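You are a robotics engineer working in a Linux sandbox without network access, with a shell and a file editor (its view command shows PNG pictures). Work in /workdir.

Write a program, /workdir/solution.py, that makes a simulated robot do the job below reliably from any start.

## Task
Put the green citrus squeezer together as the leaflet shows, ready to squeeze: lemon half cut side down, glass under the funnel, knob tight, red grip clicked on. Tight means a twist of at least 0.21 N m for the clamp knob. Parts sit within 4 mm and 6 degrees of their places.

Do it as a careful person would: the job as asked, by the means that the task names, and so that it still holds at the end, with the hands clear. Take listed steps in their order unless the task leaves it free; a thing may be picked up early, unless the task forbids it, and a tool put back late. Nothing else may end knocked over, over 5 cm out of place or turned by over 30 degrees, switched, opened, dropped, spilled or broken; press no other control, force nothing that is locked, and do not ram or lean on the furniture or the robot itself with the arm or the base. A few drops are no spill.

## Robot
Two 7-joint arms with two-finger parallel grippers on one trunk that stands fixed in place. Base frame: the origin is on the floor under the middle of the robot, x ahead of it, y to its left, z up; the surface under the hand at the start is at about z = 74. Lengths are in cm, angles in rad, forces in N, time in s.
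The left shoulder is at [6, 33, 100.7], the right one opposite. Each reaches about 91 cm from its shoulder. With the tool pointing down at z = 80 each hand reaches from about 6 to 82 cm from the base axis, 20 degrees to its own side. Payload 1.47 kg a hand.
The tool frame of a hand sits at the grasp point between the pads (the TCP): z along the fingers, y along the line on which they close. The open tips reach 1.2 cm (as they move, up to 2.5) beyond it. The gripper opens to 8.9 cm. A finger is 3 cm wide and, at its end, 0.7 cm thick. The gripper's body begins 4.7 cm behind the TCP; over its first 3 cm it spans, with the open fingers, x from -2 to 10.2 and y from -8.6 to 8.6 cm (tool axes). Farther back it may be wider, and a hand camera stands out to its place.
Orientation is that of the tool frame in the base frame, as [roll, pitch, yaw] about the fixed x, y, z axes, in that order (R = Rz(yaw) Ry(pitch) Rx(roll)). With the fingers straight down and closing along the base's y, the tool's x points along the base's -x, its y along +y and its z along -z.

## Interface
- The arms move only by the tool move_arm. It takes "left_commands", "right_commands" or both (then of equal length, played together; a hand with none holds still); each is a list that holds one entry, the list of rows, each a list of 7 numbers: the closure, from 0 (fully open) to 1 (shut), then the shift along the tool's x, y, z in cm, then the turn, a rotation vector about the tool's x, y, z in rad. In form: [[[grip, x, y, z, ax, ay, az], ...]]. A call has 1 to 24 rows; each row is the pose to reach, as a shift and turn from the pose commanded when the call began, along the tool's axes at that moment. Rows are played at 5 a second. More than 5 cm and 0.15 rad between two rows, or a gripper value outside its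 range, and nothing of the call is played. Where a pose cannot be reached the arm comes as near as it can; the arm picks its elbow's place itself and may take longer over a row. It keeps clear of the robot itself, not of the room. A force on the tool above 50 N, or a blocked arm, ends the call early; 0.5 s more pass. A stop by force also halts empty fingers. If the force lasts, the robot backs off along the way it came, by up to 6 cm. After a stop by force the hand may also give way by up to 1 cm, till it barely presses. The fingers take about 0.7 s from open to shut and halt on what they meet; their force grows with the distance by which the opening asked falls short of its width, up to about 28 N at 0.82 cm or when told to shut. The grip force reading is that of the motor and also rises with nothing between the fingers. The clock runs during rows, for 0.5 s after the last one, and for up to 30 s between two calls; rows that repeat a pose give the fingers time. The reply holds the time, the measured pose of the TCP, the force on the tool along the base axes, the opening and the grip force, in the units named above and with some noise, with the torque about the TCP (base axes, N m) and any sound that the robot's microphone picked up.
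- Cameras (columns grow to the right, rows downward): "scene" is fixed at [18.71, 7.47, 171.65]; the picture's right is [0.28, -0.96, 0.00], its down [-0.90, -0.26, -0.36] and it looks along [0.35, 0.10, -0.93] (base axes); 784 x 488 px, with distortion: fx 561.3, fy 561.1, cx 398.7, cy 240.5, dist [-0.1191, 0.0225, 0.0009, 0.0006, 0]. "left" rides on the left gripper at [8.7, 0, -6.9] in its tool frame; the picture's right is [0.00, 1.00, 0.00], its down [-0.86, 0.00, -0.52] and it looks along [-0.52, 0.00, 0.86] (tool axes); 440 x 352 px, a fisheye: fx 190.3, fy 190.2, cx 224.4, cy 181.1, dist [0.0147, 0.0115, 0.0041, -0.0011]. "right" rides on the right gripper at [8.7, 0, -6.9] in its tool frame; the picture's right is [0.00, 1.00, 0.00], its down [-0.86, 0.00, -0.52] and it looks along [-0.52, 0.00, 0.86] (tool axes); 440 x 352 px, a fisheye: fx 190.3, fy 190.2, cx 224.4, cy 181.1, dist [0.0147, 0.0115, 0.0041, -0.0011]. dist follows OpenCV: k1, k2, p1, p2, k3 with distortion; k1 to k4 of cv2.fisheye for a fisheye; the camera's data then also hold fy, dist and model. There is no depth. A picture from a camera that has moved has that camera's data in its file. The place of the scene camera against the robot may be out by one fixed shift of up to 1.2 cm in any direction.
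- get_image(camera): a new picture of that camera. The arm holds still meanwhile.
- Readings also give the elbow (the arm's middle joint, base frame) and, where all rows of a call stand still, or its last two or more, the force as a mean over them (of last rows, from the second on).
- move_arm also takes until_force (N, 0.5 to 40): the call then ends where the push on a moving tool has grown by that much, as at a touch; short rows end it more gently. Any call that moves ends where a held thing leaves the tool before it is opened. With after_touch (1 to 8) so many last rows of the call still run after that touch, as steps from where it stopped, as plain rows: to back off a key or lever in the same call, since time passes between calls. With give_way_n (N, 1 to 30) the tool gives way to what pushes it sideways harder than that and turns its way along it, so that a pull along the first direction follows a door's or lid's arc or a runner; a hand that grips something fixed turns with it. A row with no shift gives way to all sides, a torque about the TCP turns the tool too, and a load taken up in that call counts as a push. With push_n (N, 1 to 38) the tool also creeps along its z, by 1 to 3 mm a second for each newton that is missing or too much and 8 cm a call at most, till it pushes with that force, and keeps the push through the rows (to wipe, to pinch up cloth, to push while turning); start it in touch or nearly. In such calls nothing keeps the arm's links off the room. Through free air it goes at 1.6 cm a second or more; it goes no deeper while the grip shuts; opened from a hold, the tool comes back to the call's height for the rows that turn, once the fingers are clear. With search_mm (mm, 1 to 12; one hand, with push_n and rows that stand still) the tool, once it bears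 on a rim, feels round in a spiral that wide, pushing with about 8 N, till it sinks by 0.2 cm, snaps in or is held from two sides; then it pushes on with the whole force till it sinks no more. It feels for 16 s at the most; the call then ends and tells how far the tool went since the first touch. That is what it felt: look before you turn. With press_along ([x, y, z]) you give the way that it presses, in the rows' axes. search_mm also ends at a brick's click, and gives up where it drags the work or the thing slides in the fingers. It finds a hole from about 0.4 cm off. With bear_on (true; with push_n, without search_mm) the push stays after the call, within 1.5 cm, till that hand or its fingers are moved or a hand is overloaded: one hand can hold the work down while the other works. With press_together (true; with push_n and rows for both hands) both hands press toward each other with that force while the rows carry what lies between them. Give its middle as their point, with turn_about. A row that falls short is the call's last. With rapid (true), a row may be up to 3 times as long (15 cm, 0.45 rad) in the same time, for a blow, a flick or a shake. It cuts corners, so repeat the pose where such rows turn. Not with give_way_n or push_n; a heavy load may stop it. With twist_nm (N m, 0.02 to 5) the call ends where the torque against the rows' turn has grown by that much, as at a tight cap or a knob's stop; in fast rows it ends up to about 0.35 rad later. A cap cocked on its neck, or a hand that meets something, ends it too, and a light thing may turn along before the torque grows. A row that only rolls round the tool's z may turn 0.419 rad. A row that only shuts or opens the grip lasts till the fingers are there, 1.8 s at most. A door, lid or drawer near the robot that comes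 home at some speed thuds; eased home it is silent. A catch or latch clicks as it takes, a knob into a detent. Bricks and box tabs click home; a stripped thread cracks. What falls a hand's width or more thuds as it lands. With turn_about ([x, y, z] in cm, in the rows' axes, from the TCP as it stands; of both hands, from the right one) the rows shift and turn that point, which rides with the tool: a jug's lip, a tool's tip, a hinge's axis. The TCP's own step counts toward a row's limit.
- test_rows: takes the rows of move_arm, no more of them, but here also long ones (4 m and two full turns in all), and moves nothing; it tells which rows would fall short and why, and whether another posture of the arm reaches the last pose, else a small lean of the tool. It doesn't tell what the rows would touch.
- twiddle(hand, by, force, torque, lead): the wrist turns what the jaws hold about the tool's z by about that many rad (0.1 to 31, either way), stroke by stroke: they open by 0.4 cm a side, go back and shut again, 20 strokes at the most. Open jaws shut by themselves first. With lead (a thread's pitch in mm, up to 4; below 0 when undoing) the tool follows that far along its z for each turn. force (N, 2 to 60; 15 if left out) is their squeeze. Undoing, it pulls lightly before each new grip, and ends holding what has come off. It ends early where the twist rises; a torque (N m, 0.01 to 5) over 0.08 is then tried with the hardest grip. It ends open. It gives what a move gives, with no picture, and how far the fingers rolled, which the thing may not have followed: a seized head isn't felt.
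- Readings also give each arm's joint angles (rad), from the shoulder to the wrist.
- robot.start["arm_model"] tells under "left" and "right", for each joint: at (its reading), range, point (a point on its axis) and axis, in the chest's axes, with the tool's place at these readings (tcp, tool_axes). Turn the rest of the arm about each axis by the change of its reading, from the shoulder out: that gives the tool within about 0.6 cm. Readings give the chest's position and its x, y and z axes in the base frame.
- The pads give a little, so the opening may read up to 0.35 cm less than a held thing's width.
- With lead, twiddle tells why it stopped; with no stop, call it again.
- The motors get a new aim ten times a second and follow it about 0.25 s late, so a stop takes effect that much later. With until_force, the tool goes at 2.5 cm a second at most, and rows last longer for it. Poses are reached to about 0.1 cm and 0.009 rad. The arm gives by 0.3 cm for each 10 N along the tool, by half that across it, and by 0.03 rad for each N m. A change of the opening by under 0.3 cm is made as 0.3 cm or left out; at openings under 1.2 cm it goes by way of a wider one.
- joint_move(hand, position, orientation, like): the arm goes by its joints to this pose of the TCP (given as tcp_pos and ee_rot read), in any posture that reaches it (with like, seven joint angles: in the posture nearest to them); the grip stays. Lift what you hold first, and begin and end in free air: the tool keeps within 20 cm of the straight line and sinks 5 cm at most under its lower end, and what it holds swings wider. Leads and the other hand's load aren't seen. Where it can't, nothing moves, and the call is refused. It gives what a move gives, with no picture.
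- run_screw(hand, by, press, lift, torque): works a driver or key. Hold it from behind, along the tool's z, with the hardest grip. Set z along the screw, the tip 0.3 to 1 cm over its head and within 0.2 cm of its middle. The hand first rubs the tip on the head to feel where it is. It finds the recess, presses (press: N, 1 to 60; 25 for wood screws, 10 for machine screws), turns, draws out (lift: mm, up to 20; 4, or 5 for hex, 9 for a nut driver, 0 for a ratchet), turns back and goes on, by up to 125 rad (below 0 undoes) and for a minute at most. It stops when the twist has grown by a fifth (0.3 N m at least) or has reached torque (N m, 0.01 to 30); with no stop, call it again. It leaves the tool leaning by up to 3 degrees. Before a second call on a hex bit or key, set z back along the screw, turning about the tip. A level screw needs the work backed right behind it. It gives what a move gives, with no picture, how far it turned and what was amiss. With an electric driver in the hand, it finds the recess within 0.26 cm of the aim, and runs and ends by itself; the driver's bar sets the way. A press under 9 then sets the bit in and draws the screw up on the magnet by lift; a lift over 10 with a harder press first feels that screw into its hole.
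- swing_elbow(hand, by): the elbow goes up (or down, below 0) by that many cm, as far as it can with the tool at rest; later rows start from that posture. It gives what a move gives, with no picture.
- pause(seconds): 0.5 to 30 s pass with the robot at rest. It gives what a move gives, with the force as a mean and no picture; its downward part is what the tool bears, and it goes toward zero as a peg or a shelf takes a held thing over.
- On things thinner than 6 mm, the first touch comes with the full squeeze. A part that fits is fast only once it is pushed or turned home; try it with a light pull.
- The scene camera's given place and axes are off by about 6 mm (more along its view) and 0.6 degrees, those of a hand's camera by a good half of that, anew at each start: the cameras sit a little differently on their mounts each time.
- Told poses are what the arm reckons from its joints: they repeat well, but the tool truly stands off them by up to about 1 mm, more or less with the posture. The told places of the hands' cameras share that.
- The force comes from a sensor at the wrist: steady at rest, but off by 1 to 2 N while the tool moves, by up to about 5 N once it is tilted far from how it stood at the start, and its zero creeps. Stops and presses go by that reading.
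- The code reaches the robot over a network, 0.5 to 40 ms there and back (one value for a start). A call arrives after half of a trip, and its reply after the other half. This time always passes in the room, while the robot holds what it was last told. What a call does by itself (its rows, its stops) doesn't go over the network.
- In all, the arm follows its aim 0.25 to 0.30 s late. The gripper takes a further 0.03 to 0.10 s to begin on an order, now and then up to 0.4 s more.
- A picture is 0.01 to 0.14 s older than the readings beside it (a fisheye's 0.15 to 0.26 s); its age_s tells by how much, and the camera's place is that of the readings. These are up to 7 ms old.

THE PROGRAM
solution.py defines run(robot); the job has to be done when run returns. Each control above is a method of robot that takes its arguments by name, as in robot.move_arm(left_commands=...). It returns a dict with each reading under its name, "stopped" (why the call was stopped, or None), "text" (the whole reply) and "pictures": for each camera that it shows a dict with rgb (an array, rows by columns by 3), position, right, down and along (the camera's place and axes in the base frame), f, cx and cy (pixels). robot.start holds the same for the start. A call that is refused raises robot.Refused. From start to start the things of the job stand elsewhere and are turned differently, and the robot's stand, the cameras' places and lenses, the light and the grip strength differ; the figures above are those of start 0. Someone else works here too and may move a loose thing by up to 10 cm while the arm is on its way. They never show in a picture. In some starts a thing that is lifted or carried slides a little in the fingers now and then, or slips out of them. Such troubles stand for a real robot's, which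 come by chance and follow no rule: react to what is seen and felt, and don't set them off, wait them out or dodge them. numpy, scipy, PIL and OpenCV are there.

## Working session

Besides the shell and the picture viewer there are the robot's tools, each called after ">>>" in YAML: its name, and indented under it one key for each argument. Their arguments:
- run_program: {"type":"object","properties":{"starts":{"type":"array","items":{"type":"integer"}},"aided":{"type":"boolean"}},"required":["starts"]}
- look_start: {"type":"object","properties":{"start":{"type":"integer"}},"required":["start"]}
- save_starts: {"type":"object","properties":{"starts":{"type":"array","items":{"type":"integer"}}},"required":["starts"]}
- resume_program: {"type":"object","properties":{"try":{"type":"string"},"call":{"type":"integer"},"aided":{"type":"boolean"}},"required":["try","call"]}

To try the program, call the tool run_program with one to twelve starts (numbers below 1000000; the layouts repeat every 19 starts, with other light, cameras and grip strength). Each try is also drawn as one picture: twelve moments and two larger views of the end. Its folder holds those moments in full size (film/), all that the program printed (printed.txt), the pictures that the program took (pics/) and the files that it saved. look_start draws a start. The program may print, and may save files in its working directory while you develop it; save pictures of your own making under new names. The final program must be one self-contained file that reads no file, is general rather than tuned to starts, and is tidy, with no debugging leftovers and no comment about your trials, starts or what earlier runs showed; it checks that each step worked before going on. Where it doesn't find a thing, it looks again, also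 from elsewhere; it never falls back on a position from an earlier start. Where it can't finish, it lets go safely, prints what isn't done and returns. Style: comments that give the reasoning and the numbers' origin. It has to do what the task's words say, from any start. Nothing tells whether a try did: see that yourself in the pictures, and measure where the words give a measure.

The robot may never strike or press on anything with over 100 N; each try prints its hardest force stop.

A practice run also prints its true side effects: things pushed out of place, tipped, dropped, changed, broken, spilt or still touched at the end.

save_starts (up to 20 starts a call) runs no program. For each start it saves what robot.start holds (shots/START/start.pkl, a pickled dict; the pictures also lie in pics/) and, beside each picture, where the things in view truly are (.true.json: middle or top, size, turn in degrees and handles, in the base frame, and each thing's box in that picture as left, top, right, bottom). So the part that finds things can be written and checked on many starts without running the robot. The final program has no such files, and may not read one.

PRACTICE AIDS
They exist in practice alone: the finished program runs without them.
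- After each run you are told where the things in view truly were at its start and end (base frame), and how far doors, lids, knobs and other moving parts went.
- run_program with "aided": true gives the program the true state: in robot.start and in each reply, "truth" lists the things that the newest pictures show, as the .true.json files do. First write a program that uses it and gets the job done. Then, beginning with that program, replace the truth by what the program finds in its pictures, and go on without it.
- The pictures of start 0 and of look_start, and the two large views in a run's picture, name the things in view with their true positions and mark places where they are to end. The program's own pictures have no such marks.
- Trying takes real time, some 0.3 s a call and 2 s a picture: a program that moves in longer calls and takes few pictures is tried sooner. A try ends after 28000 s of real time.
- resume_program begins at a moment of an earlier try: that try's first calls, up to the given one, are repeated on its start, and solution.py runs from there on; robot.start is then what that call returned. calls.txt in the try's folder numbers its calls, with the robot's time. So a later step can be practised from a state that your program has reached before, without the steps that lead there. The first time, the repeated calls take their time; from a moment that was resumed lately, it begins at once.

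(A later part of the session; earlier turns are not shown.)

```bash
cd /workdir && cat src/60_body.py src/80_mover.py dev/drv.py dev/aid.py dev/mk.sh dev/ed.py
```

```text
# ---------------------------------------------------------------- the robot

class Body:
    """The robot's controls in terms of poses in the base frame, and its newest readings."""

    def __init__(self, robot):
        self.robot, self.reply = robot, robot.start
        self.arms = {hand: Arm(robot.start, hand) for hand in HANDS}
        self.cameras = {hand: Camera(hand) for hand in HANDS}
        self.closure = dict.fromkeys(HANDS, 0.0)
        self.sounds = []

    def do(self, control, **arguments):
        self.reply = getattr(self.robot, control)(**arguments)
        if self.reply.get("heard"):
            self.sounds.append(str(self.reply["heard"]))
        return self.reply

    def reading(self, hand, name):
        return np.array(self.reply[f"{hand}_{name}"], float)

    def tool(self, hand):
        return pose(self.reading(hand, "tcp_pos"), Rotation.from_euler("xyz", self.reading(hand, "ee_rot")).as_matrix())

    def gap(self, hand):
        return max(0.0, float(self.reading(hand, "finger_gap")))

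    def joints(self, hand):
        return self.reading(hand, "joint angles")

    def whole_arm(self, hand):
        return self.arms[hand].whole(self.joints(hand), self.gap(hand))

    def play(self, hand, poses, opening=None, **options):
        """Take the tool through the poses; returns why it was stopped, or None."""
        if opening is not None:
            self.closure[hand] = float(np.clip(1 - opening / FULL_GAP, 0, 1))
        poses = list(poses)
        while poses:
            here = self.tool(hand)
            poses = straight(here, poses[0], 4.5, 0.14) + poses[1:]
            steps = np.array([np.r_[T[:3, 3], rotvec(T[:3, :3])] for T in (inv(here) @ T for T in poses[:24])])
            # Far from a call's first pose the rotation vectors spread: begin anew before they pass the limit.
            wide = np.flatnonzero(np.linalg.norm(np.diff(steps[:, 3:], axis=0), axis=1) > 0.148)
            count = wide[0] + 1 if len(wide) else len(steps)
            rows = [[self.closure[hand], *map(float, step)] for step in steps[:count]]
            if self.do("move_arm", **{f"{hand}_commands": [rows]}, **options)["stopped"]:
                return self.reply["stopped"]
            poses = poses[count:]
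        return None

    def line(self, hand, goal, step=ROW_SHIFT, rest=0, **options):
        """Go straight to the goal in rows of that step, and stand there for some rows more."""
        return self.play(hand, straight(self.tool(hand), goal, step) + [goal] * rest, **options)

    def feel(self, hand, way, enough=0.15, force=4.0):
        """Go slowly along the way until something is met; returns the distance that is left.

        The force reading wanders while the tool moves, so a stop counts only when it repeats.
        """
        end, left = self.tool(hand)[:3, 3] + way, np.linalg.norm(way)
        for attempt in range(10):
            stopped = self.line(hand, shifted(self.tool(hand), left * unit(way)), 0.5, until_force=force)
            before, left = left, (end - self.tool(hand)[:3, 3]) @ unit(way)
            if not stopped or left < enough or (attempt and before - left < 0.15):
                break
        return left

    def settle(self, hand, goal):
        """Go to the goal, and once more for what the arm fell short."""
        return self.line(hand, goal, 1.2) or self.line(hand, goal)

    def jaws(self, hand, opening):
        return self.play(hand, [self.tool(hand)], opening)

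    def snap(self, name):
        data = self.robot.get_image(camera=name)["pictures"][name]
        return Picture(data, self.cameras[name], {h: self.tool(h) for h in HANDS}, {h: self.gap(h) for h in HANDS},
                       {h: self.whole_arm(h) for h in HANDS})


# ---------------------------------------------------------------- getting about

class Stuck(Exception):
    """A step can't be done as things are."""


class NoWay(Stuck):
    """No path was found; nothing has been touched."""


def other(hand):
    return HANDS[hand == "left"]


def side(hand):
    return 1 if hand == "left" else -1


def view_pose(target, distance, azimuth, tilt):
    """The tool pose whose camera sees the target 9 degrees above the picture's middle, clear of the fingers."""
    R = pointing(azimuth, tilt)
    along = R @ CAMERA_MOUNT[:3, :3] @ unit([0, -0.16, 1])
    return pose(target - along * distance - R @ CAMERA_MOUNT[:3, 3], R)


REST = np.array([0, -0.26, 0, 2.04, 0, 1.35, 0])  # elbow up, fingers down: the arms' posture at the start
CLEAR_HEIGHT = TABLE + 30  # a TCP this high passes over stand and leaflet


class Mover(Body):
    """Moves the hands round what is known to stand on the table."""

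    def __init__(self, robot):
        super().__init__(robot)
        self.things = []
        self.wall = 92.0  # the nearest that the room's wall is taken to be until the leaflet has been found
        self.parks = {h: [pose((36, 50 * side(h), TABLE + 34), pointing(a * side(h), 0)) for a in (-1, 2, -2, 3)]
                      for h in HANDS}
        self.rest = {h: self.arms[h].solve(self.parks[h][0][None], REST)[0][0] for h in HANDS}

    def load(self, hand):
        return next((t for t in self.things if t.carrier == hand), None)

    def room(self, hand, without=None, parked=False):
        """The obstacles for one arm, with the other one where it is or where it parks."""
        points = [apply(t.pose, t.shape.skin) for t in self.things if t is not without and t.carrier is None]
        arm = self.arms[other(hand)].whole(self.rest[other(hand)], 8) if parked else self.whole_arm(other(hand))
        return Room(np.vstack([np.zeros((1, 3))] + points), self.wall, arm, self.arms[hand].shoulder)

    def route_to(self, hand, goal, tail, room, gap):
        return plan_route(self.arms[hand], self.joints(hand), self.tool(hand), goal, room, gap, self.load(hand), tail)

    def drive(self, hand, path, room, opening=None, rest=0):
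        """Play a planned path, at half speed where the hand is near a thing or low enough to meet an unseen one."""
        arm, gap, load = self.arms[hand], self.gap(hand), self.load(hand)
        joints, _, clear = follow(arm, self.joints(hand)[None], [path], room, gap, load)
        middles, radii, _ = arm.balls(joints[0], gap, load)
        slow = (clear[0] < 2.5) | ((middles[..., 2] - radii).min(1) < TABLE + 10)
        rows = [T for a, b, gently in zip([self.tool(hand)] + path, path, slow)
                for T in straight(a, b, 1.6 if gently else 4, 0.08 if gently else 0.14)]
        return self.play(hand, rows + rows[-1:] * rest, opening)

    def travel(self, hand, goals, tail=lambda goal: (), opening=None, rest=2):
        """Go to the first of the goals to which a way is found, if need be by way of the parking place."""
        gap = max(self.gap(hand), opening or 0)
        for detour in (False, True):
            if detour:
                self.park(hand, afresh=True)
            room = self.room(hand)
            for goal in goals:
                path = self.route_to(hand, goal, tail(goal), room, gap)
                if path is not None:
                    if self.drive(hand, path, room, opening, rest):
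                        self.give_way(hand)
                        raise Stuck(f"the {hand} hand met something on its way")
                    return goal
        raise NoWay(f"no way for the {hand} hand")

    def give_way(self, hand):
        """After an unforeseen touch: 3 cm along the push, and upward."""
        force = self.reading(hand, "contact_force")
        self.line(hand, shifted(self.tool(hand), 2 * unit(force) * (np.linalg.norm(force) > 4) + EZ), 0.8)

    def park(self, hand, afresh=False):
        """Take a hand out of the other's way; afresh also undoes what the elbow has drifted."""
        if np.linalg.norm(self.tool(hand)[:3, 3] - self.parks[hand][0][:3, 3]) > 1:
            room = self.room(hand)
            paths = (self.route_to(hand, goal, (), room, self.gap(hand)) for goal in self.parks[hand])
            path = next((p for p in paths if p is not None), None)
            if path is None or self.drive(hand, path, room):
                raise Stuck(f"the {hand} hand can't leave the table")
        drift = np.abs(self.joints(hand) - self.rest[hand])[:6].max()
        if drift > (0.3 if afresh else 0.7):
            goal = self.parks[hand][0]
            try:
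                self.do("joint_move", hand=hand, position=goal[:3, 3].tolist(), like=self.rest[hand].tolist(),
                        orientation=Rotation.from_matrix(goal[:3, :3]).as_euler("xyz").tolist())
            except self.robot.Refused:
                pass  # the posture that the arm has will do

    def radial(self, hand, point):
        x, y = np.asarray(point)[:2] - self.arms[hand].shoulder[:2]
        return np.arctan2(y, x)

    def views(self, hand, target, distance, azimuth, tilt, margin=2.0):
        """Poses for a look at the target that the arm can take, the nearest to the wished one first."""
        arm, room = self.arms[hand], self.room(hand, parked=True)
        options = np.array(list(product((0, 4, 9), np.arange(-6, 7) * 0.25, (0, -0.2, 0.2, -0.4, 0.4))))
        poses = np.array([view_pose(target, distance + d, azimuth + a, tilt + t) for d, a, t in options])
        Q, error = arm.solve(poses, self.rest[hand])
        cost = np.abs(options) @ (0.15, 1.5, 2) + 2 * (1 - np.minimum(arm.room(Q) / 0.5, 1)) ** 2
        fit = np.flatnonzero((error < 0.1) & (arm.room(Q) > 0.15))
        if len(fit):
            fit = fit[room.clearance(*arm.balls(Q[fit], FULL_GAP, self.load(hand))) > margin]
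        return list(poses[fit[np.argsort(cost[fit])][:4]])

    def look(self, hand, target, distance, azimuth, tilt, margin=2.0):
        """A picture of the target from about there, in a list; none where the arm can't get there."""
        goals = self.views(hand, target, distance, azimuth, tilt, margin)
        if not goals:
            return []
        self.park(other(hand))
        try:
            self.travel(hand, goals)
        except Stuck:
            return []
        return [self.snap(hand)]
from rec import *
import traceback,os
Picture.taken=0
def fmt(x):
    if isinstance(x,np.ndarray) and x.shape==(4,4): return '['+' '.join('%.2f'%v for v in x[:3,3])+' | '+' '.join('%.1f'%v for v in np.degrees(rotvec(x[:3,:3])))+']'
    if isinstance(x,np.ndarray) and x.ndim: return '['+' '.join('%.2f'%v for v in x.ravel())+']'
    if isinstance(x,(float,np.floating,np.ndarray)): return '%.2f'%x
    return str(x)
class Dev(Job):
    tag=''
    def note(s,*w):
        with open('notes.txt','a') as f: print(f'{s.robot.n:4d} p{Picture.taken:<3d} {s.reply["clock"]:6.0f}',*map(fmt,w),file=f)
        if w[0] in('TROUBLE',): print(s.robot.n,s.tag,*[fmt(x)[:110] for x in w[1:]])
    def do(s,c,**a):
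        r=super().do(c,**a)
        ex={k:v for k,v in r.items() if not k.startswith(('left_','right_','chest')) and k not in('text','pictures','truth','clock','arm_model') and v and 'joints allow' not in k}
        if ex: s.note('     >>',c,str(ex)[:260])
        return r
    def snap(s,n):
        p=super().snap(n); p.number=Picture.taken=Picture.taken+1; e=entry(s,p,s.tag); e['fix']={h:s.cameras[h].fix for h in HANDS}; e['n']=p.number; e['call']=s.robot.n
        with open('pics.pkl','ab') as f: pickle.dump(e,f)
        return p
    def true(s,th):
        at=th.pose if th.carrier is None else s.tool(th.carrier)@th.pose
        m=apply(at,th.shape.ball[0]); c=[t for t in s.robot.truth or [] if NAMES.get(t['name'])==th.kind]
        if c:
            t=min(c,key=lambda t:np.linalg.norm(np.array(t['centre'])-m)); return f"true-mine {fmt(np.array(t['centre'])-m)} yaw {t['yaw']} tilt {t['tilt']}"
        return ''
    def check_hold(s,part,p):
        super().check_hold(part,p); s.note('      ',s.true(part))
    def check_part(s,part,p):
        try: super().check_part(part,p)
        finally: s.note('      ',s.true(part))
    def check_seated(s,step,p):
        try: return super().check_seated(step,p)
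        finally: s.note('      ',s.true(step.part),'| stand',s.true(s.stand))
    def reach_for(s,part,ways):
        h,g,t=super().reach_for(part,ways); T=s.tool(h); s.note('reach',part.kind,h,GRASPS[part.kind].index(g),len(ways),T[:3,3],'tilt',np.degrees(np.arccos(-T[2,2]))); return h,g,t
    def save(s,k):
        r=s.robot; s.robot=None; rep=s.reply; s.reply={a:b for a,b in rep.items() if a!='pictures'}; s.n=r.n; s.taken=Picture.taken
        sh=[(t,t.shape) for t in s.things if t.kind in SHAPES]
        for t,_ in sh: t.shape=None
        pickle.dump(s,open(f'state_{k}.pkl','wb')); s.robot=r; s.reply=rep
        for t,x in sh: t.shape=x
        s.note('== state',k,'call',r.n,'cpu',round(time.process_time()))
def go(robot,state=None,upto=12):
    if state:
        j=pickle.load(open(state,'rb')); j.robot=Counter(robot,j.n); j.reply=robot.start; Picture.taken=j.taken; j.grasp=None
        for t in j.things: t.shape=t.shape or SHAPES[t.kind]
    else: j=Dev(Counter(robot))
    pickle.dump({k:v for k,v in robot.start.items() if k!='pictures'},open('start.pkl','wb'))
    try:
        if not state:
            j.tag='survey'; j.survey(); j.note('found',*[t.kind for t in j.things]); j.save(0)
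        for k in range(len(j.fitted),upto):
            j.tag=f'{k}{STEPS[k][0]}'; j.mount(j.step(*STEPS[k])); j.save(k+1)
        if hasattr(j,'finish') and upto==12: j.tag='finish'; j.finish()
        for h in HANDS: j.park(h)
        print('DONE clock',j.reply['clock'],'cpu',round(time.process_time()))
    except Stuck as e: print('STUCK',j.tag,j.robot.n,e)
    except Exception: print('CRASH',j.tag,j.robot.n,traceback.format_exc()[-700:])
def pics(run):
    d=f'/workdir/runs/{run}/'
    class R: start=pickle.load(open(d+'start.pkl','rb'))
    b=Mover(R); P={}
    with open(d+'pics.pkl','rb') as f:
        while True:
            try: e=pickle.load(f)
            except EOFError: break
            b.reply=e['read']; cam=Camera(e['cam']); cam.fix=e['fix'].get(e['cam'],np.eye(4))
            p=Picture(e['pic'],cam,{h:b.tool(h) for h in HANDS},{h:b.gap(h) for h in HANDS},{h:b.whole_arm(h) for h in HANDS})
            p.tag=e['tag']; p.truth=e['truth']; p.read=e['read']; p.things=[Thing(*t) for t in e['things']]; p.loads=[t for t in p.things if t.carrier]; p.call=e['call']; P[e['n']]=p
    return b,P
import sys; sys.path[:0]=['/workdir/dev','/workdir']
from lib import *
NAMES={'squeezer stand':'stand','drip dish':'dish','juice glass':'glass','spacer sleeve':'sleeve','funnel bracket':'bracket','juice funnel':'funnel','round strainer':'strainer','small lemon half':'lemon','squeezer head':'head','lever rod':'rod','clamp knob':'knob','lever grip':'grip'}
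BACK=dict(stand=(4.7,0),bracket=(4.38,0),head=(3.9,0.55))
def conv(t):
    k=NAMES[t['name']]; x,y,z=t['centre']; a=np.radians(t['yaw']-90)
    if k in BACK:
        b,dy=BACK[k]; o=np.array([x,y,0])-b*heading(a)-dy*heading(a+np.pi/2)
        return Thing(k,resting(k,o[0],o[1],a))
    if k=='rod':
        a=np.radians(t['yaw']+180); o=np.array([x,y,0])-1.9*heading(a)
        return Thing(k,resting(k,o[0],o[1],a))
    return Thing(k,resting(k,x,y,a))
def board(xc,yc):
    return np.array([(xc-9.7+.4*z,yc+y,TABLE+z) for z in np.arange(0,27,1.2) for y in np.arange(-21,21.1,1.2)])
def world(T):
    things=[conv(t) for t in T if t['name'] in NAMES]; pts=[np.zeros((0,3))]; wall=94
    for t in T:
        if t['name'] in NAMES: continue
        if 'citrus' in t['name']: pts.append(board(*t['centre'][:2])); wall=t['centre'][0]+9.7
        elif 'leaflet' not in t['name']:
            r=max(t['size'][:2] if t['tilt']<45 else t['size'])/2
            s=Shape(1,.8).lathe([(r,0),(r,t['foot_top_z'][1]-74)]); pts.append(s.skin+[*t['centre'][:2],74])
    return things,np.vstack(pts),wall
import pickle,time
from vt import rect,sheet,lab,proj
def load_log(fn,s):
    st=pickle.load(open(f'/workdir/shots/{s}/start.pkl','rb'))
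    class R: start=st
    b=Body(R); out=[]
    for e in pickle.load(open(fn,'rb')):
        b.reply=e['read']
        p=Picture(e['pic'],b.cameras[e['cam']],{h:b.tool(h) for h in HANDS},{h:b.gap(h) for h in HANDS},{h:b.whole_arm(h) for h in HANDS})
        p.tag=e['tag']; p.truth=e['truth']; out.append(p)
    return b,out
def fixed_data(p):
    d=dict(p.data); F=p.frame; d.update(position=F[:3,3],right=F[:3,0],down=F[:3,1],along=F[:3,2]); return d
def show(p,things,target=None,half=6,n=400,others=None,text=None,dots=True):
    if target is None: target=apply(p.placed(things[0]),things[0].shape.ball[0])
    im,v=rect(fixed_data(p),target,half,n,True)
    for k,t in enumerate(things if dots else []):
        s=Sighting(t,p,others if others is not None else things)
        if len(s.points):
            for u in proj(v,apply(p.placed(t),s.points)):
                if abs(u).max()<3000: cv2.circle(im,tuple(np.rint(u*16).astype(int)),12,[(0,0,255),(255,0,255),(255,128,0),(0,200,255)][k%4],-1,cv2.LINE_AA,4)
    return lab(im,text) if text is not None else im
def p6(T): return np.r_[T[:3,3].round(2),np.degrees(rotvec(T[:3,:3])).round(1)]
np.set_printoptions(suppress=True,linewidth=170,precision=3)
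def load_run(fn,s=0,cal='cal0.pkl'):
    b,P=load_log(fn,s)
    if cal:
        fix,_=pickle.load(open('/workdir/dev/'+cal,'rb'))
        for h in HANDS: b.cameras[h].fix=fix[h]
    for p,e in zip(P,pickle.load(open(fn,'rb'))): p.things=[Thing(*t) for t in e['things']]; p.read=e['read']
    return b,P
#!/bin/bash
cd /workdir; cat src/*.py > dev/lib.py
def edit(p,pairs):
    p='/workdir/'+p; s=open(p).read()
    for a,b in pairs:
        if isinstance(a,tuple):
            i=s.index(a[0]); k=s.index(a[1],i) if a[1] else len(s); s=s[:i]+b+s[k:]
        else:
            assert s.count(a)==1,(p,s.count(a),a); s=s.replace(a,b)
    open(p,'w').write(s)
```

```bash
cd /workdir && cat src/45_top.py
```

```text
# ---------------------------------------------------------------- finding
# A picture is laid out on the table's plane. The table is plain, so whatever
# differs from it there is a thing, and a shape's silhouette tells which.

CELL = 0.25
GRID = np.stack(np.meshgrid(np.arange(24, 100, CELL), np.arange(-56, 76, CELL), TABLE, indexing="ij"), -1)[:, :, 0]


def cell_of(point):
    return np.rint((np.asarray(point)[..., :2] - GRID[0, 0, :2]) / CELL).astype(int)


def grown(mask, cm):
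    """The mask made wider by so many cm, or narrower below 0."""
    n = 2 * int(round(abs(cm) / CELL)) + 1
    change = cv2.dilate if cm > 0 else cv2.erode
    return change(mask.astype(np.uint8), cv2.getStructuringElement(cv2.MORPH_ELLIPSE, (n, n))) > 0


def largest(mask):
    labels = ndimage.label(mask)[0]
    return labels == 1 + np.bincount(labels.ravel(), minlength=2)[1:].argmax()


def cut(image, corner, size):
    """A window of a map, with zeros beyond the map's border."""
    move = np.float32([[1, 0, -corner[1]], [0, 1, -corner[0]]])
    return cv2.warpAffine(image, move, (int(size[1]), int(size[0])), flags=cv2.INTER_NEAREST)


def ramp(values, none, full):
    return np.clip((values - none) / (full - none), 0, 1).astype(np.float32)


def surface(colour, plain, sample):
    """Follow the light and shade of the surface that the sample cells show: its colour, and where it lies bare."""
    usual = np.median(colour[sample], 0)
    likely = bare = plain & (np.abs(colour - usual) < (0.6, 0.035, 0.05)).all(2)
    for _ in range(3):
        weight = bare.astype(np.float32)[..., None]
        ground = cv2.GaussianBlur(colour * weight, (0, 0), 8) + 0.002 * usual
        ground /= cv2.GaussianBlur(weight, (0, 0), 8)[..., None] + 0.002
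        bare = likely & (np.abs(colour - ground) < (0.08, 0.02, 0.03)).all(2)
    return ground, bare


def paints(contrast, rough):
    """How well each cell fits each colour. The contrasts are logarithms; shadows darken the table by up to 0.3."""
    light, red, yellow = contrast.transpose(2, 0, 1)
    maps = dict(green=ramp(red, -0.09, -0.16), red=ramp(red, 0.2, 0.36), yellow=ramp(yellow, 0.2, 0.45))
    grey = 1 - np.max(list(maps.values()), 0)
    maps["odd"] = np.max([ramp(light, -0.28, -0.45), ramp(light, 0.08, 0.16), ramp(red, -0.007, -0.016),
                          ramp(yellow, -0.014, -0.03), ramp(rough, 10, 18), 1 - grey], 0)
    maps["black"] = grey * ramp(light, -0.5, -0.78)
    maps["steel"] = grey * maps["odd"] * (1 - 0.4 * ramp(light, -0.8, -1.1))
    maps["clear"] = grey * ramp(red, -0.005, -0.013) * ramp(light, -0.45, -0.25) * ramp(yellow, -0.07, -0.04)
    return maps


class TopView:
    def __init__(self, picture):
        self.picture, self.eye = picture, picture.frame[:3, 3]
        uv, coarse = picture.project(GRID), GRID[::4, ::4]
        covered = picture.hidden(coarse.reshape(-1, 3), picture.loads).reshape(coarse.shape[:2])
        # Pixels per cm along the line of sight, where they are fewest.
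        self.sharpness = picture.data["f"] * (self.eye[2] - TABLE) / ((GRID - self.eye) ** 2).sum(2)
        self.seen = picture.inside(uv, 6) & (self.sharpness > 2.2) & ~grown(covered.repeat(4, 0).repeat(4, 1), 1)
        self.open = self.seen
        smooth, dx, dy = picture.slopes
        rgb = picture.sample(smooth, uv) + 10
        r, g, b = np.log(rgb).transpose(2, 0, 1)
        colour = cv2.GaussianBlur(np.dstack([(r + g + b) / 3, r - g, g - b]), (0, 0), 0.8)
        rough = cv2.blur(picture.sample(np.sqrt((dx * dx + dy * dy).mean(2)), uv) / rgb.mean(2), (3, 3))
        # The work table is what most of the ground ahead of the robot shows.
        ahead = self.seen & (np.abs(GRID[..., :2] - (60, 20)) < (18, 42)).all(2)
        ahead = ahead if ahead.any() else ~ahead
        rough /= np.percentile(rough[ahead], 35) + 1e-6
        plain = self.seen & (rough < 2.2)
        ground, bare = surface(colour, plain, ahead & (rough < 2.2))
        # Its edge is a line that parts it from a floor of much the same colour.
        self.tables = [largest(grown(bare, -0.25))]
        # A part may also stand on the paler table that joins it on the right.
        beside = largest(plain & (colour[..., 0] > ground[..., 0] - 0.1) & (colour[..., 2] < ground[..., 2] - 0.06))
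        if beside.sum() * CELL ** 2 > 100 and GRID[beside][:, 1].mean() < 0:
            pale = surface(colour, plain & ~bare, beside)[0]
            nearer = ndimage.distance_transform_edt(~beside) < ndimage.distance_transform_edt(~self.tables[0])
            ground = np.where(nearer[..., None], pale, ground)
            self.tables.append(beside)
        self.paints = paints(colour - ground, rough)

    def silhouette(self, shape, at):
        """The corner cell of a window round the shape, and the cells in it that the shape covers."""
        points = apply(at, shape.beads)
        reach = (self.eye[2] - TABLE) / np.maximum(self.eye[2] - points[:, 2:], 0.2 * (self.eye[2] - TABLE))
        cells = cell_of(self.eye + (points - self.eye) * reach)
        corner = np.clip(cells.min(0) - 9, 0, np.array(GRID.shape[:2]) - 1)
        end = np.maximum(cells.max(0) + 9, corner + 1)
        window, back = GRID[corner[0]:end[0], corner[1]:end[1]], inv(at)
        mask = shape.hides(apply(back, window.reshape(-1, 3)), apply(back, self.eye), 0)
        return corner, mask.reshape(window.shape[:2])

    def explain(self, things, top):
        """Leave open only that part of the table's top which these things don't account for."""
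        covered = np.zeros(self.seen.shape, bool)
        for thing in things:
            if thing.carrier is None and thing.kind != "other":
                (i, j), mask = self.silhouette(thing.shape if thing.kind != "glass" else SILHOUETTES["glass"], thing.pose)
                covered[i:i + mask.shape[0], j:j + mask.shape[1]] |= mask
        self.open = self.seen & top & ~grown(covered, 0.75)
        return self

    def worth(self, point, cells):
        """How good a view of this place these cells give, in pixels per cm."""
        return cut(np.float32(np.minimum(self.sharpness, 9) * cells), cell_of(point) - 12, (25, 25)).mean()

    def overlap(self, kind, at, reach):
        """For each shift within reach (cells): the right colour inside the silhouette, its area, that colour round it."""
        corner, mask = self.silhouette(SILHOUETTES[kind], at)
        size = np.array(mask.shape) + 2 * reach
        seen = cut(self.open.view(np.uint8), corner - reach, size).astype(np.float32)
        paint = cut(self.paints[PAINT.get(kind, "steel")], corner - reach, size) * seen
        rim = 0.3 * (grown(mask, 0.5) & ~mask) + (grown(mask, 1.75) & ~grown(mask, 0.5))
        # What can't be seen counts a little against the shape, so that it isn't found behind things.
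        return [cv2.matchTemplate(image, np.float32(cells), cv2.TM_CCORR)
                for image, cells in ((paint, mask), (0.1 + 0.9 * seen, mask), (paint, rim))]


def table_top(views):
    """The cells within the outlines of the tables that these views show."""
    top = np.zeros(GRID.shape[:2], np.uint8)
    for k in (0, 1):
        cells = np.vstack([np.argwhere(table) for v in views for table in v.tables[k:k + 1]] + [np.zeros((0, 2))])
        if len(cells):
            cv2.fillConvexPoly(top, cv2.convexHull(cells[:, ::-1].astype(np.int32)), 1)
    return grown(top, -0.5)


class Spot:
    """A patch of the table where something unexplained stands."""

    def __init__(self, cells, colours):
        self.points, self.colours = GRID[cells], colours
        self.middle = (self.points.min(0) + self.points.max(0)) / 2
        self.radius = np.linalg.norm(self.points - self.middle, axis=1).max()
        self.depths = CELL * ndimage.distance_transform_edt(cells)[cells]
        self.solid = self.depths.max() > 1.15  # thinner spots are shadows and the table's edge


def spots(views, known):
    """Patches that most views see covered: seen from elsewhere, a thing covers other table, but the same foot."""
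    top = table_top(views)
    weights = [np.minimum(v.sharpness, 9) ** 2 * v.explain(known, top).open for v in views]
    total = np.sum(weights, 0) + 1e-3
    mean = {name: sum(w * v.paints[name] for w, v in zip(weights, views)) / total for name in views[0].paints}
    labels, count = ndimage.label(grown(grown(grown(mean["odd"] > 0.55, -0.25), 0.75), -0.5))
    patches = (labels == k for k in range(1, count + 1))
    return [Spot(cells, {name: m[cells].sum() * CELL ** 2 for name, m in mean.items()})
            for cells in patches if cells.sum() * CELL ** 2 > 2]


def placings(kind, spot):
    """The ways in which a part may rest with its middle on a spot, and the step in yaw between them."""
    period = dict(grip=np.pi, rod=np.pi, knob=np.pi / 4).get(kind, 2 * np.pi)
    count = 1 if kind in ROUND_KINDS else dict(grip=8, rod=15, knob=1).get(kind, 16)
    poses = [resting(kind, 0, 0, k * period / count) for k in range(count)]
    return [shifted(at, (spot.middle - apply(at, SILHOUETTES[kind].ball[0])) * (1, 1, 0)) for at in poses], period / count


def likeness(kind, at, views, reach):
    """The best overlap (0 to 1) of silhouette and colour within reach cm of the pose, and the pose that has it."""
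    cells = int(reach / CELL)
    inside, area, round_it = np.sum([v.overlap(kind, at, cells) for v in views], 0)
    score = inside / (area + 1) * inside / (inside + round_it + 1)
    best = np.unravel_index(score.argmax(), score.shape)
    return float(score[best]), shifted(at, np.r_[(np.array(best) - cells) * CELL, 0])


def spun(kind, at, angle):
    """A resting part turned about the upright through its middle."""
    return turned_about(at, apply(at, SILHOUETTES[kind].ball[0]), EZ * angle)


def fit(kind, spot, views, known):
    """The part that would explain a spot best, and how well: the overlap of its silhouette times its edges' support."""
    size = SILHOUETTES[kind].ball[1]
    if spot.colours[PAINT.get(kind, "steel")] < 0.15 * size ** 2 or spot.radius < (0.8 if kind == "rod" else 0.35) * size:
        return 0.0, None
    worths = np.array([v.worth(spot.middle, v.open) for v in views])
    views = [views[i] for i in np.argsort(-worths)[:4] if worths[i] >= 0.5 * worths.max()]
    pictures = [v.picture for v in views]
    reach = np.clip(abs(spot.radius - size) + 1.5, 1.5, 8)
    poses, step = placings(kind, spot)
    rough = sorted((likeness(kind, at, views[:2], reach) for at in poses), key=lambda r: -r[0])
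    found = [(0.0, None)]
    for at in [at for score, at in rough[:3] if score > max(0.3, 0.85 * rough[0][0])]:
        turns = (0,) if kind in ROUND_KINDS else np.arange(-2, 3) * step / 5
        thing = Thing(kind, max((likeness(kind, spun(kind, at, a), views, 1) for a in turns), key=lambda r: r[0])[1])
        if kind == "rod":
            edges = rod_ends(thing, pictures)
        else:
            edges = measure(on_table(thing, 0.3, step / 4), pictures, known)
        found.append((edges * likeness(kind, thing.pose, views, 0.25)[0], thing))
    return max(found, key=lambda f: f[0])


def rod_ends(rod, pictures):
    """Slide the rod, and turn it end for end, to where its middle line changes at its ends and at the collar's.

    Its long edges are of no use: the polished steel mirrors the table. Returns how clear the changes are (0 to 1).
    """
    along = np.arange(-25, 10 * ROD_LENGTH + 26) / 10
    strip = np.stack(np.meshgrid((0.0,), (-0.25, 0, 0.25), along, indexing="ij"), -1)[0]
    strip[..., 0] -= 0.35  # the top of the rod
    change = np.zeros(len(along))
    for picture in pictures:
        colour = np.log(picture.sample(picture.slopes[0], picture.project(apply(rod.pose, strip))) + 10)
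        step = np.linalg.norm(ndimage.gaussian_filter1d(colour, 2, axis=1, order=1), axis=2).mean(0)
        change += step / (step + 3 * np.median(step) + 1e-6) / len(pictures)
    marks = np.array([0, ROD_STUB, ROD_COLLAR, ROD_LENGTH])
    clear, slide, turned = max((np.interp(slide + (ROD_LENGTH - marks if turned else marks), along, change).mean(), slide, turned)
                               for slide in np.arange(-10, 11) / 10 for turned in (False, True))
    rod.pose = shifted(rod.pose, slide * rod.pose[:3, 2] * (1, 1, 0))
    rod.pose = spun("rod", rod.pose, np.pi * turned)
    return clear


def identify(kinds, patches, views, known):
    """Share the spots out among the wanted kinds so that the fits are best in sum; returns (score, thing) pairs."""
    fits = {kind: [fit(kind, spot, views, known) for spot in patches] for kind in set(kinds)}
    table = np.array([[score for score, _ in fits[kind]] for kind in kinds]).reshape(len(kinds), len(patches))
    shared = [fits[kinds[i]][j] for i, j in zip(*linear_sum_assignment(-table ** 2)) if table[i, j] > 0]
    found = []
    for score, thing in sorted(shared, key=lambda f: -f[0]):
        if all(np.linalg.norm((thing.middle - t.middle)[:2]) > 2.5 for _, t in found):  # two spots, one thing
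            found.append((score, thing))
    return found


def hole_vote(grip, pictures, others):
    """Above 0 where the pictures show the grip's hole at the end where the pose has it, below 0 where at the other."""
    ring, vote = np.array([heading(a) for a in np.arange(8) * np.pi / 4]), 0.0
    for picture, (z, outward) in product(pictures, ((0, -1), (GRIP_LENGTH, 1))):
        at = picture.placed(grip)
        points = apply(at, np.stack([0.25 * ring, 0.88 * ring]) + z * EZ)
        ray, uv = picture.frame[:3, 3] - points.mean((0, 1)), picture.project(points)
        sharpness = picture.data["f"] * outward * (at[:3, 2] @ ray) / (ray @ ray)
        hidden = picture.hidden(points.reshape(-1, 3), [t for t in others if t is not grip]).any()
        if sharpness > 1.5 and picture.inside(uv).all() and not hidden:
            middle, wall = np.median(picture.sample(picture.slopes[0], uv)[..., 0], 1)
            vote += outward * sharpness ** 2 * (middle / (wall + 1) - 0.77)  # a hole has 0.3 to 0.7 of the wall's light
    return vote


def face_grip(grip, pictures, others):
    """Turn the pose of a lying grip end for end if need be; tells whether it did."""
    wrong = hole_vote(grip, pictures, others) < 0
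    if wrong:
        grip.pose = spun("grip", grip.pose, np.pi)
    return wrong


def find_parts(kinds, views, known):
    """Two rounds: once a part is accounted for, another that stands close beside it has a spot of its own."""
    found, left = [], list(kinds)
    for _ in range(2):
        for score, part in identify(left, spots(views, known + found), views, known + found) if left else ():
            if score > 0.25:
                found.append(part)
                left.remove(part.kind)
    return found


def clutter(views, known):
    """Whatever else stands about, as heaps that are the higher the wider they are."""
    heaps, skins = Shape(), cKDTree(np.vstack([apply(t.pose, t.shape.skin)[:, :2] for t in known]))
    for spot in spots(views, known):
        if spot.solid and np.median(skins.query(spot.points[:, :2])[0]) > 2:  # nearer than that it is a thing's shadow
            heaps.skin = np.vstack([heaps.skin, spot.points + np.minimum(1 + 3.4 * spot.depths, 11)[:, None] * EZ])
    heaps.points = np.zeros((1, 3))
    return Thing("other", np.eye(4), shape=heaps)


def find_stand(views):
    """The stand as the newest view that shows it well has it. One view alone needs no calibration."""
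    for view in views[::-1]:
        score, stand = max([fit("stand", spot, [view], []) for spot in spots([view], [])] + [(0.0, None)],
                           key=lambda f: f[0])
        if score > 0.45:
            return stand
    return None


def find_leaflet(views):
    """The leaflet's foot is a straight line of 42 cm, with table before it and at its ends, and none behind it."""
    table = grown(np.any([t for v in views for t in v.tables], 0), 0.75)
    covered = np.float32(np.any([v.seen for v in views], 0) * np.where(table, -1, 1))
    x, y = np.meshgrid(np.arange(-56, 57) * CELL, np.arange(-112, 113) * CELL, indexing="ij")
    found = []
    for yaw in np.radians(np.arange(-20, 21, 2)):
        deep, wide = x * np.cos(yaw) + y * np.sin(yaw), np.abs(y * np.cos(yaw) - x * np.sin(yaw))
        zones = ((deep > 0) & (deep < 7) & (wide < 21), (deep < 0) & (deep > -3) & (wide < 21),
                 (deep > 0) & (deep < 4) & (wide > 21) & (wide < 26))
        pattern = sum(share * zone / zone.sum() for share, zone in zip((0.5, -0.3, -0.2), zones))
        score = cv2.filter2D(covered, -1, np.float32(pattern), borderType=cv2.BORDER_CONSTANT)
        best = np.unravel_index(score.argmax(), score.shape)
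        found.append((score[best], yaw, *GRID[best][:2]))
    score, yaw, x, y = max(found)
    if score < 0.55:
        return None
    leaflet = Thing("leaflet", resting("leaflet", x, y, yaw))
    measure(on_table(leaflet, 0.5, 0.015), [v.picture for v in views], [])
    return leaflet
```

```bash
cd /workdir && cat src/50_arm.py; cat dev/rec.py dev/vt.py | cut -c1-220
```

```text
# ---------------------------------------------------------------- the arms

TURN_COST = 20.0  # cm of shift that count as much as 1 rad of turn
ROW_SHIFT, ROW_TURN = 3.0, 0.13  # a row in free air; the limits are 5 cm and 0.15 rad


class Arm:
    """Kinematics from the told arm model. Its least-change tracking matches the robot's own choice of elbow."""

    def __init__(self, start, hand):
        model, chest, axes = start["arm_model"][hand], np.array(start["chest position"]), np.array(start["chest axes"])
        self.home = np.array(model["at"])
        self.low, self.high = np.array(model["range"]).T
        self.points, self.axes = np.array(model["point"]) @ axes + chest, unit(np.array(model["axis"]) @ axes)
        self.tool = pose(np.array(model["tcp"]) @ axes + chest,
                         Rotation.from_matrix((np.array(model["tool_axes"]) @ axes).T).as_matrix())
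        self.cross = np.array([np.cross(np.eye(3), a) for a in self.axes])
        self.cross2 = self.cross @ self.cross
        self.shoulder = self.points[0]

    def forward(self, Q):
        """Joint points, joint axes and tool poses for rows of joint angles."""
        d = (Q - self.home)[..., None, None]
        turns = np.eye(3) + np.sin(d) * self.cross + (1 - np.cos(d)) * self.cross2
        R, t = np.tile(np.eye(3), (len(Q), 1, 1)), np.zeros((len(Q), 3))
        points, axes, T = np.empty((len(Q), 7, 3)), np.empty((len(Q), 7, 3)), np.zeros((len(Q), 4, 4))
        for j in range(7):
            points[:, j], axes[:, j] = R @ self.points[j] + t, R @ self.axes[j]
            R = R @ turns[:, j]
            t = points[:, j] - R @ self.points[j]
        T[:, :3, :3], T[:, :3, 3], T[:, 3, 3] = R @ self.tool[:3, :3], R @ self.tool[:3, 3] + t, 1
        return points, axes, T

    def track(self, Q, goals, rounds, free_roll=False):
        """Joint angles for the goal poses, reached from Q by the least change; and the error that is left."""
        low, high = self.low.copy(), self.high.copy()
        if free_roll:
            low[6], high[6] = -20, 20
        for k in range(rounds + 1):
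            points, axes, T = self.forward(Q)
            turn = rotvec(goals[:, :3, :3] @ T[:, :3, :3].transpose(0, 2, 1))
            error = np.c_[goals[:, :3, 3] - T[:, :3, 3], TURN_COST * turn]
            if k == rounds:
                return Q, np.linalg.norm(error, axis=1)
            J = np.concatenate([np.cross(axes, T[:, None, :3, 3] - points), TURN_COST * axes], 2)
            willing = J * np.clip(np.minimum(Q - low, high - Q) / 0.3, 0.02, 1)[..., None]
            step = (willing @ np.linalg.solve(J.transpose(0, 2, 1) @ willing + np.eye(6), error[..., None]))[..., 0]
            step *= np.minimum(1, 0.3 / (np.abs(step).max(1, keepdims=True) + 1e-9))
            Q = np.clip(Q + step, low + 0.02, high - 0.02)

    def solve(self, goals, rest):
        """The postures in which the arm arrives at the goals from its rest posture, wrist roll within its range."""
        Q, start = np.tile(rest, (len(goals), 1)), self.forward(rest[None])[2][0]
        lean = np.array([swing(start[:3, 2], g[:3, 2]) for g in goals])
        for f in np.linspace(0, 1, 9)[1:]:
            between = np.tile(np.eye(4), (len(goals), 1, 1))
            between[:, :3, :3] = Rotation.from_rotvec(f * lean).as_matrix() @ start[:3, :3]
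            between[:, :3, 3] = start[:3, 3] + f * (goals[:, :3, 3] - start[:3, 3])
            Q, _ = self.track(Q, between, 2, True)
        _, axes, T = self.forward(Q)
        Q[:, 6] += (rotvec(goals[:, :3, :3] @ T[:, :3, :3].transpose(0, 2, 1)) * axes[:, 6]).sum(1)
        Q, error = self.track(Q, goals, 6, True)
        Q[:, 6] = wrap(Q[:, 6])
        return Q, error

    def room(self, Q):
        """How far the joints are from their ends; the elbow's end is the stretched arm, at 0.41 rad."""
        return np.minimum(np.minimum(Q - self.low, self.high - Q).min(-1), Q[..., 3] - 0.41)

    def balls(self, Q, gap, load=None):
        """Middles and radii of balls that hold hand, load and forearm; and how many of them belong to the hand."""
        points, _, T = self.forward(Q)
        local = hand_balls(round(gap, 1))
        if load is not None:
            local = np.vstack([local, np.c_[apply(load.pose, load.shape.beads), np.full(len(load.shape.beads), 0.2)]])
        f = np.linspace(0, 1, 7)[:, None]
        middles = [T[:, None, :3, 3] + local[:, :3] @ T[:, :3, :3].transpose(0, 2, 1),
                   points[:, None, 4] * (1 - f) + points[:, None, 3] * f]
        return np.concatenate(middles, 1), np.r_[local[:, 3], 7.0, 6.5, 6.0, 6.0, 6.5, 7.0, 7.5], len(local)

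    def whole(self, q, gap):
        """Rows of x, y, z and radius for the entire arm, down to its foot."""
        middles, radii, _ = self.balls(q[None], gap)
        elbow = self.forward(q[None])[0][0, 3]
        trunk = np.vstack([np.linspace(elbow, self.shoulder, 6)[1:], self.shoulder - EZ * np.array([[8], [16], [24]])])
        return np.vstack([np.c_[middles[0], radii], np.c_[trunk, np.full(len(trunk), 8.0)]])


class Room:
    """What an arm must keep clear of: skin points, the table, the wall behind it, and the robot itself."""

    def __init__(self, points, wall, other_arm, shoulder):
        self.tree, self.wall, self.shoulder = cKDTree(points), wall, shoulder
        self.other = other_arm[other_arm[:, 3] > 2]

    def clearance(self, middles, radii, hand_count):
        gaps = np.empty(middles.shape[:2])
        for group in (radii < 1, (radii >= 1) & (radii < 3), radii >= 3):
            far = radii[group].max() + 3
            distance = self.tree.query(middles[:, group], distance_upper_bound=far)[0]
            gaps[:, group] = np.minimum(distance, far)
        gaps = np.minimum(gaps, self.wall - middles[..., 0]) - radii
        # The table's height is well known, so fingertips and load may come close to it.
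        above = middles[..., 2] - TABLE - radii
        gaps = np.minimum(gaps, np.where(radii < 1, np.maximum(above, 12 * above), above))
        large = radii > 2
        robot = np.linalg.norm(middles[:, large, None] - self.other[:, :3], axis=3) - self.other[:, 3]
        # The robot keeps some 3 cm from itself; the arm's own foot and shoulder are 9 cm thick.
        own = middles[:, :hand_count + 1] - self.shoulder
        own[..., 2] = np.maximum(own[..., 2] - 4, 0)
        own = np.linalg.norm(own, axis=2) - radii[:hand_count + 1] - 9
        return np.min([gaps.min(1), (robot.min(2) - radii[large]).min(1) - 3, own.min(1) - 1], 0).clip(max=3)


def straight(a, b, shift=ROW_SHIFT, turn=ROW_TURN):
    """Poses from a (left out) to b along a straight line."""
    d, w = b[:3, 3] - a[:3, 3], rotvec(b[:3, :3] @ a[:3, :3].T)
    n = int(max(1, np.ceil(np.linalg.norm(d) / shift - 1e-6), np.ceil(np.linalg.norm(w) / turn - 1e-6)))
    return [pose(a[:3, 3] + f * d, pose(turn=f * w)[:3, :3] @ a[:3, :3]) for f in np.arange(1, n + 1) / n]


def turnings(a, b):
    """Ways to turn from a to b, as (angle, function of 0..1): about the upright or the tool's axis, either way round."""
    Ra, Rb, ways = a[:3, :3], b[:3, :3], []
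    lean = swing(Ra[:, 2], Rb[:, 2])
    roll = yaw_of((pose(turn=lean)[:3, :3] @ Ra).T @ Rb)
    tip = swing(EZ, Ra @ Rb.T @ EZ) * -1
    spin = yaw_of(Rb @ (pose(turn=tip)[:3, :3] @ Ra).T)
    for extra in (0, 2 * np.pi):
        r, s = roll - np.copysign(extra, roll), spin - np.copysign(extra, spin)
        ways.append((np.linalg.norm(tip) + abs(s), lambda f, s=s: (yawed(f * s) @ pose(turn=f * tip))[:3, :3] @ Ra))
        if min(-Ra[2, 2], -Rb[2, 2]) < 0.99:
            ways.append((np.linalg.norm(lean) + abs(r) + 0.5,
                         lambda f, r=r: pose(turn=f * lean)[:3, :3] @ Ra @ yawed(f * r)[:3, :3]))
    return ways


def route(a, b, vias, turning):
    """Poses from a to b through the points vias; the tool turns between the first and the last of them."""
    angle, turned = turning
    line = np.array(vias, float)
    run = np.r_[0, np.cumsum(np.linalg.norm(np.diff(line, axis=0), axis=1) + 1e-6)]
    n = int(max(1, np.ceil(run[-1] / ROW_SHIFT), np.ceil(angle / ROW_TURN)))
    middle = [pose([np.interp(f * run[-1], run, line[:, k]) for k in range(3)], turned(f)) for f in np.arange(n + 1) / n]
    first = straight(a, middle[0]) if np.linalg.norm(line[0] - a[:3, 3]) > 0.01 else []
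    last = straight(middle[-1], b) if np.linalg.norm(line[-1] - b[:3, 3]) > 0.01 else []
    return first + middle[1:] + last


def via_choices(a, b):
    """Batches of waypoints: the direct line, then over things, then round them nearer the robot, then anywhere."""
    p, q = a[:3, 3], b[:3, 3]

    def at(point, z):
        return np.r_[point[:2], max(point[2], TABLE + z)]

    yield [[p, q], [p + 3 * EZ, q + 3 * EZ], [p - 6 * a[:3, 2], q - 6 * b[:3, 2]]]
    heights = (12, 19, 27, 33, 40)
    yield [v for z in heights for v in ([at(p, z), at(q, z)], [at(p, z), q], [p, at(q, z)])]
    yield [[at(p, min(z, 14)), (x, (p[1] + q[1]) / 2, TABLE + z), at(q, min(z, 14))]
           for x in (32, 42, 52) for z in (14, 26, 36)]
    rng = np.random.default_rng(1)
    for spread in (6, 10, 14, 18):
        yield [[p + rng.uniform(0, 6) * unit(EZ * rng.random() - a[:3, 2]),
                at(p + rng.normal(size=3) * spread - EX * spread / 2, 10),
                at(q + rng.normal(size=3) * spread - EX * spread / 2, 10),
                q + rng.uniform(0, 6) * unit(EZ * rng.random() - b[:3, 2])] for _ in range(14)]


def follow(arm, Q, paths, room, gap, load, free_roll=False):
    """Track several paths at once. Returns, per path and pose, joints, tracking error and clearance."""
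    n = max(map(len, paths))
    goals = np.array([list(p) + [p[-1]] * (n - len(p)) for p in paths])
    joints, errors = np.empty((len(paths), n, 7)), np.empty((len(paths), n))
    for k in range(n):
        Q, errors[:, k] = arm.track(Q, goals[:, k], 3, free_roll)
        joints[:, k] = Q
    clear = np.full(errors.shape, -9.0)
    for i in np.flatnonzero(errors.max(1) < 0.2):
        m = len(paths[i])
        clear[i, :m] = room.clearance(*arm.balls(joints[i, :m], gap, load))
        clear[i, m:] = clear[i, m - 1]
    return joints, errors, clear


def plan_route(arm, q, a, b, room, gap, load, tail=()):
    """The shortest of many ways from a to b that the arm can follow, and from whose end it can go on along tail."""
    ways = turnings(a, b)
    here = room.clearance(*arm.balls(q[None], gap, load))[0]
    for batch in via_choices(a, b):
        paths = [route(a, b, vias, way) for vias in batch for way in ways]
        joints, errors, clear = follow(arm, np.tile(q, (len(paths), 1)), paths, room, gap, load)
        for i in np.argsort([len(p) for p in paths], kind="stable"):
            places = np.array([T[:3, 3] for T in paths[i]])
            n, there = len(places), clear[i, len(places) - 1]
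            # 1.2 cm to spare, except where the way has to begin or end closer than that.
            needed = np.min([np.full(n, 1.2), here - 0.1 + 0.1 * np.linalg.norm(places - a[:3, 3], axis=1),
                             max(there, 0.15) - 0.1 + 0.1 * np.linalg.norm(places - b[:3, 3], axis=1)], 0)
            jump = np.abs(np.diff(np.vstack([q, joints[i, :n]]), axis=0)).max()
            slack = min(0.06, arm.room(q) - 0.01)
            if (clear[i, :n] < needed).any() or jump > 0.45 or arm.room(joints[i, :n]).min() < slack:
                continue
            if len(tail):
                after, error, free = follow(arm, joints[i, n - 1:n], [tail], room, gap, None)
                if error.max() > 0.1 or free.min() < -0.1 or arm.room(after).min() < 0.04:
                    continue
            return paths[i]
    return None

from aid import *
class Counter:
    def __init__(s,r,n=0): s.r=r; s.n=n; s.start=r.start; s.Refused=r.Refused; s.truth=r.start.get('truth'); s.real=0
    def __getattr__(s,k):
        f=getattr(s.r,k)
        def g(**a):
            s.n+=1; t=time.time(); x=f(**a); s.real+=time.time()-t
            if 'truth' in x and k=='get_image': s.truth=x['truth']
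            return x
        return g
def entry(b,p,tag=''):
    return dict(tag=tag,cam=p.camera.name,pic=p.data,read={k:v for k,v in b.reply.items() if k not in('pictures','arm_model','text','truth')},truth=b.robot.truth,things=[(t.kind,t.pose.copy(),t.carrier) for t in b.things
def load(run):
    d=pickle.load(open(f'/workdir/runs/{run}/log.pkl','rb'))
    class R: start=d['start']
    b=Mover(R); P=[]
    for e in d['log']:
        b.reply=e['read']
        p=Picture(e['pic'],b.cameras[e['cam']],{h:b.tool(h) for h in HANDS},{h:b.gap(h) for h in HANDS},{h:b.whole_arm(h) for h in HANDS})
        p.tag=e['tag']; p.truth=e['truth']; p.read=e['read']; p.things=[Thing(*t) for t in e['things']]; p.extra=e.get('extra'); P.append(p)
    b.truth=[]
    for t in [t for p in P for t in p.truth or []]:
        if not any(u['name']==t['name'] and np.linalg.norm(np.subtract(u['centre'],t['centre']))<1 for u in b.truth): b.truth.append(t)
    return b,P
SURVEY=['021_start0','021_start1']+[f'022_start{s}' for s in range(21,33)]+[f'023_start{s}' for s in range(33,38)]
import numpy as np,cv2,pickle
def proj(p,X):
    Rm=np.array([p['right'],p['down'],p['along']]); c=(np.asarray(X,float)-p['position'])@Rm.T
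    k=p['dist']
    if p['model']=='fisheye':
        r=np.hypot(c[...,0],c[...,1])+1e-12; t=np.arctan2(r,c[...,2]); t2=t*t
        s=t*(1+t2*(k[0]+t2*(k[1]+t2*(k[2]+t2*k[3]))))/r
        return np.stack([p['f']*s*c[...,0]+p['cx'],p['fy']*s*c[...,1]+p['cy']],-1)
    x=c[...,0]/c[...,2]; y=c[...,1]/c[...,2]; r2=x*x+y*y; d=1+r2*(k[0]+r2*(k[1]+r2*k[4]))
    return np.stack([p['f']*(x*d+2*k[2]*x*y+k[3]*(r2+2*x*x))+p['cx'],p['fy']*(y*d+k[2]*(r2+2*y*y)+2*k[3]*x*y)+p['cy']],-1)
def vcam(p,T,half,n):
    a=np.asarray(T,float)-p['position']; d=np.linalg.norm(a); a=a/d
    r=np.cross(a,[0,0,1.]) if abs(a[2])<.99 else -np.array(p['right'])
    r=r-a*(r@a); r/=np.linalg.norm(r); dn=np.cross(a,r)
    return dict(position=p['position'],right=r,down=dn,along=a,f=n/2*d/half,fy=n/2*d/half,cx=n/2-.5,cy=n/2-.5,dist=[0]*5,model='radial')
def rect(p,T,half,n=440,ret=False):
    v=vcam(p,T,half,n); g=(np.arange(n)-v['cx'])/v['f']
    X=v['position']+v['along']+g[None,:,None]*v['right']+g[:,None,None]*v['down']
    uv=proj(p,X).astype(np.float32)
    im=cv2.remap(np.ascontiguousarray(p['rgb'][...,::-1]),uv[...,0],uv[...,1],cv2.INTER_CUBIC)
    return (im,v) if ret else im
def sheet(ims,w,fn):
    ims=list(ims)
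    while len(ims)%w: ims.append(np.zeros_like(ims[0]))
    cv2.imwrite(fn,np.vstack([np.hstack(ims[i:i+w]) for i in range(0,len(ims),w)]))
def lab(im,t):
    cv2.putText(im,str(t),(4,16),0,.5,(0,0,0),3); cv2.putText(im,str(t),(4,16),0,.5,(0,255,255),1); return im
```

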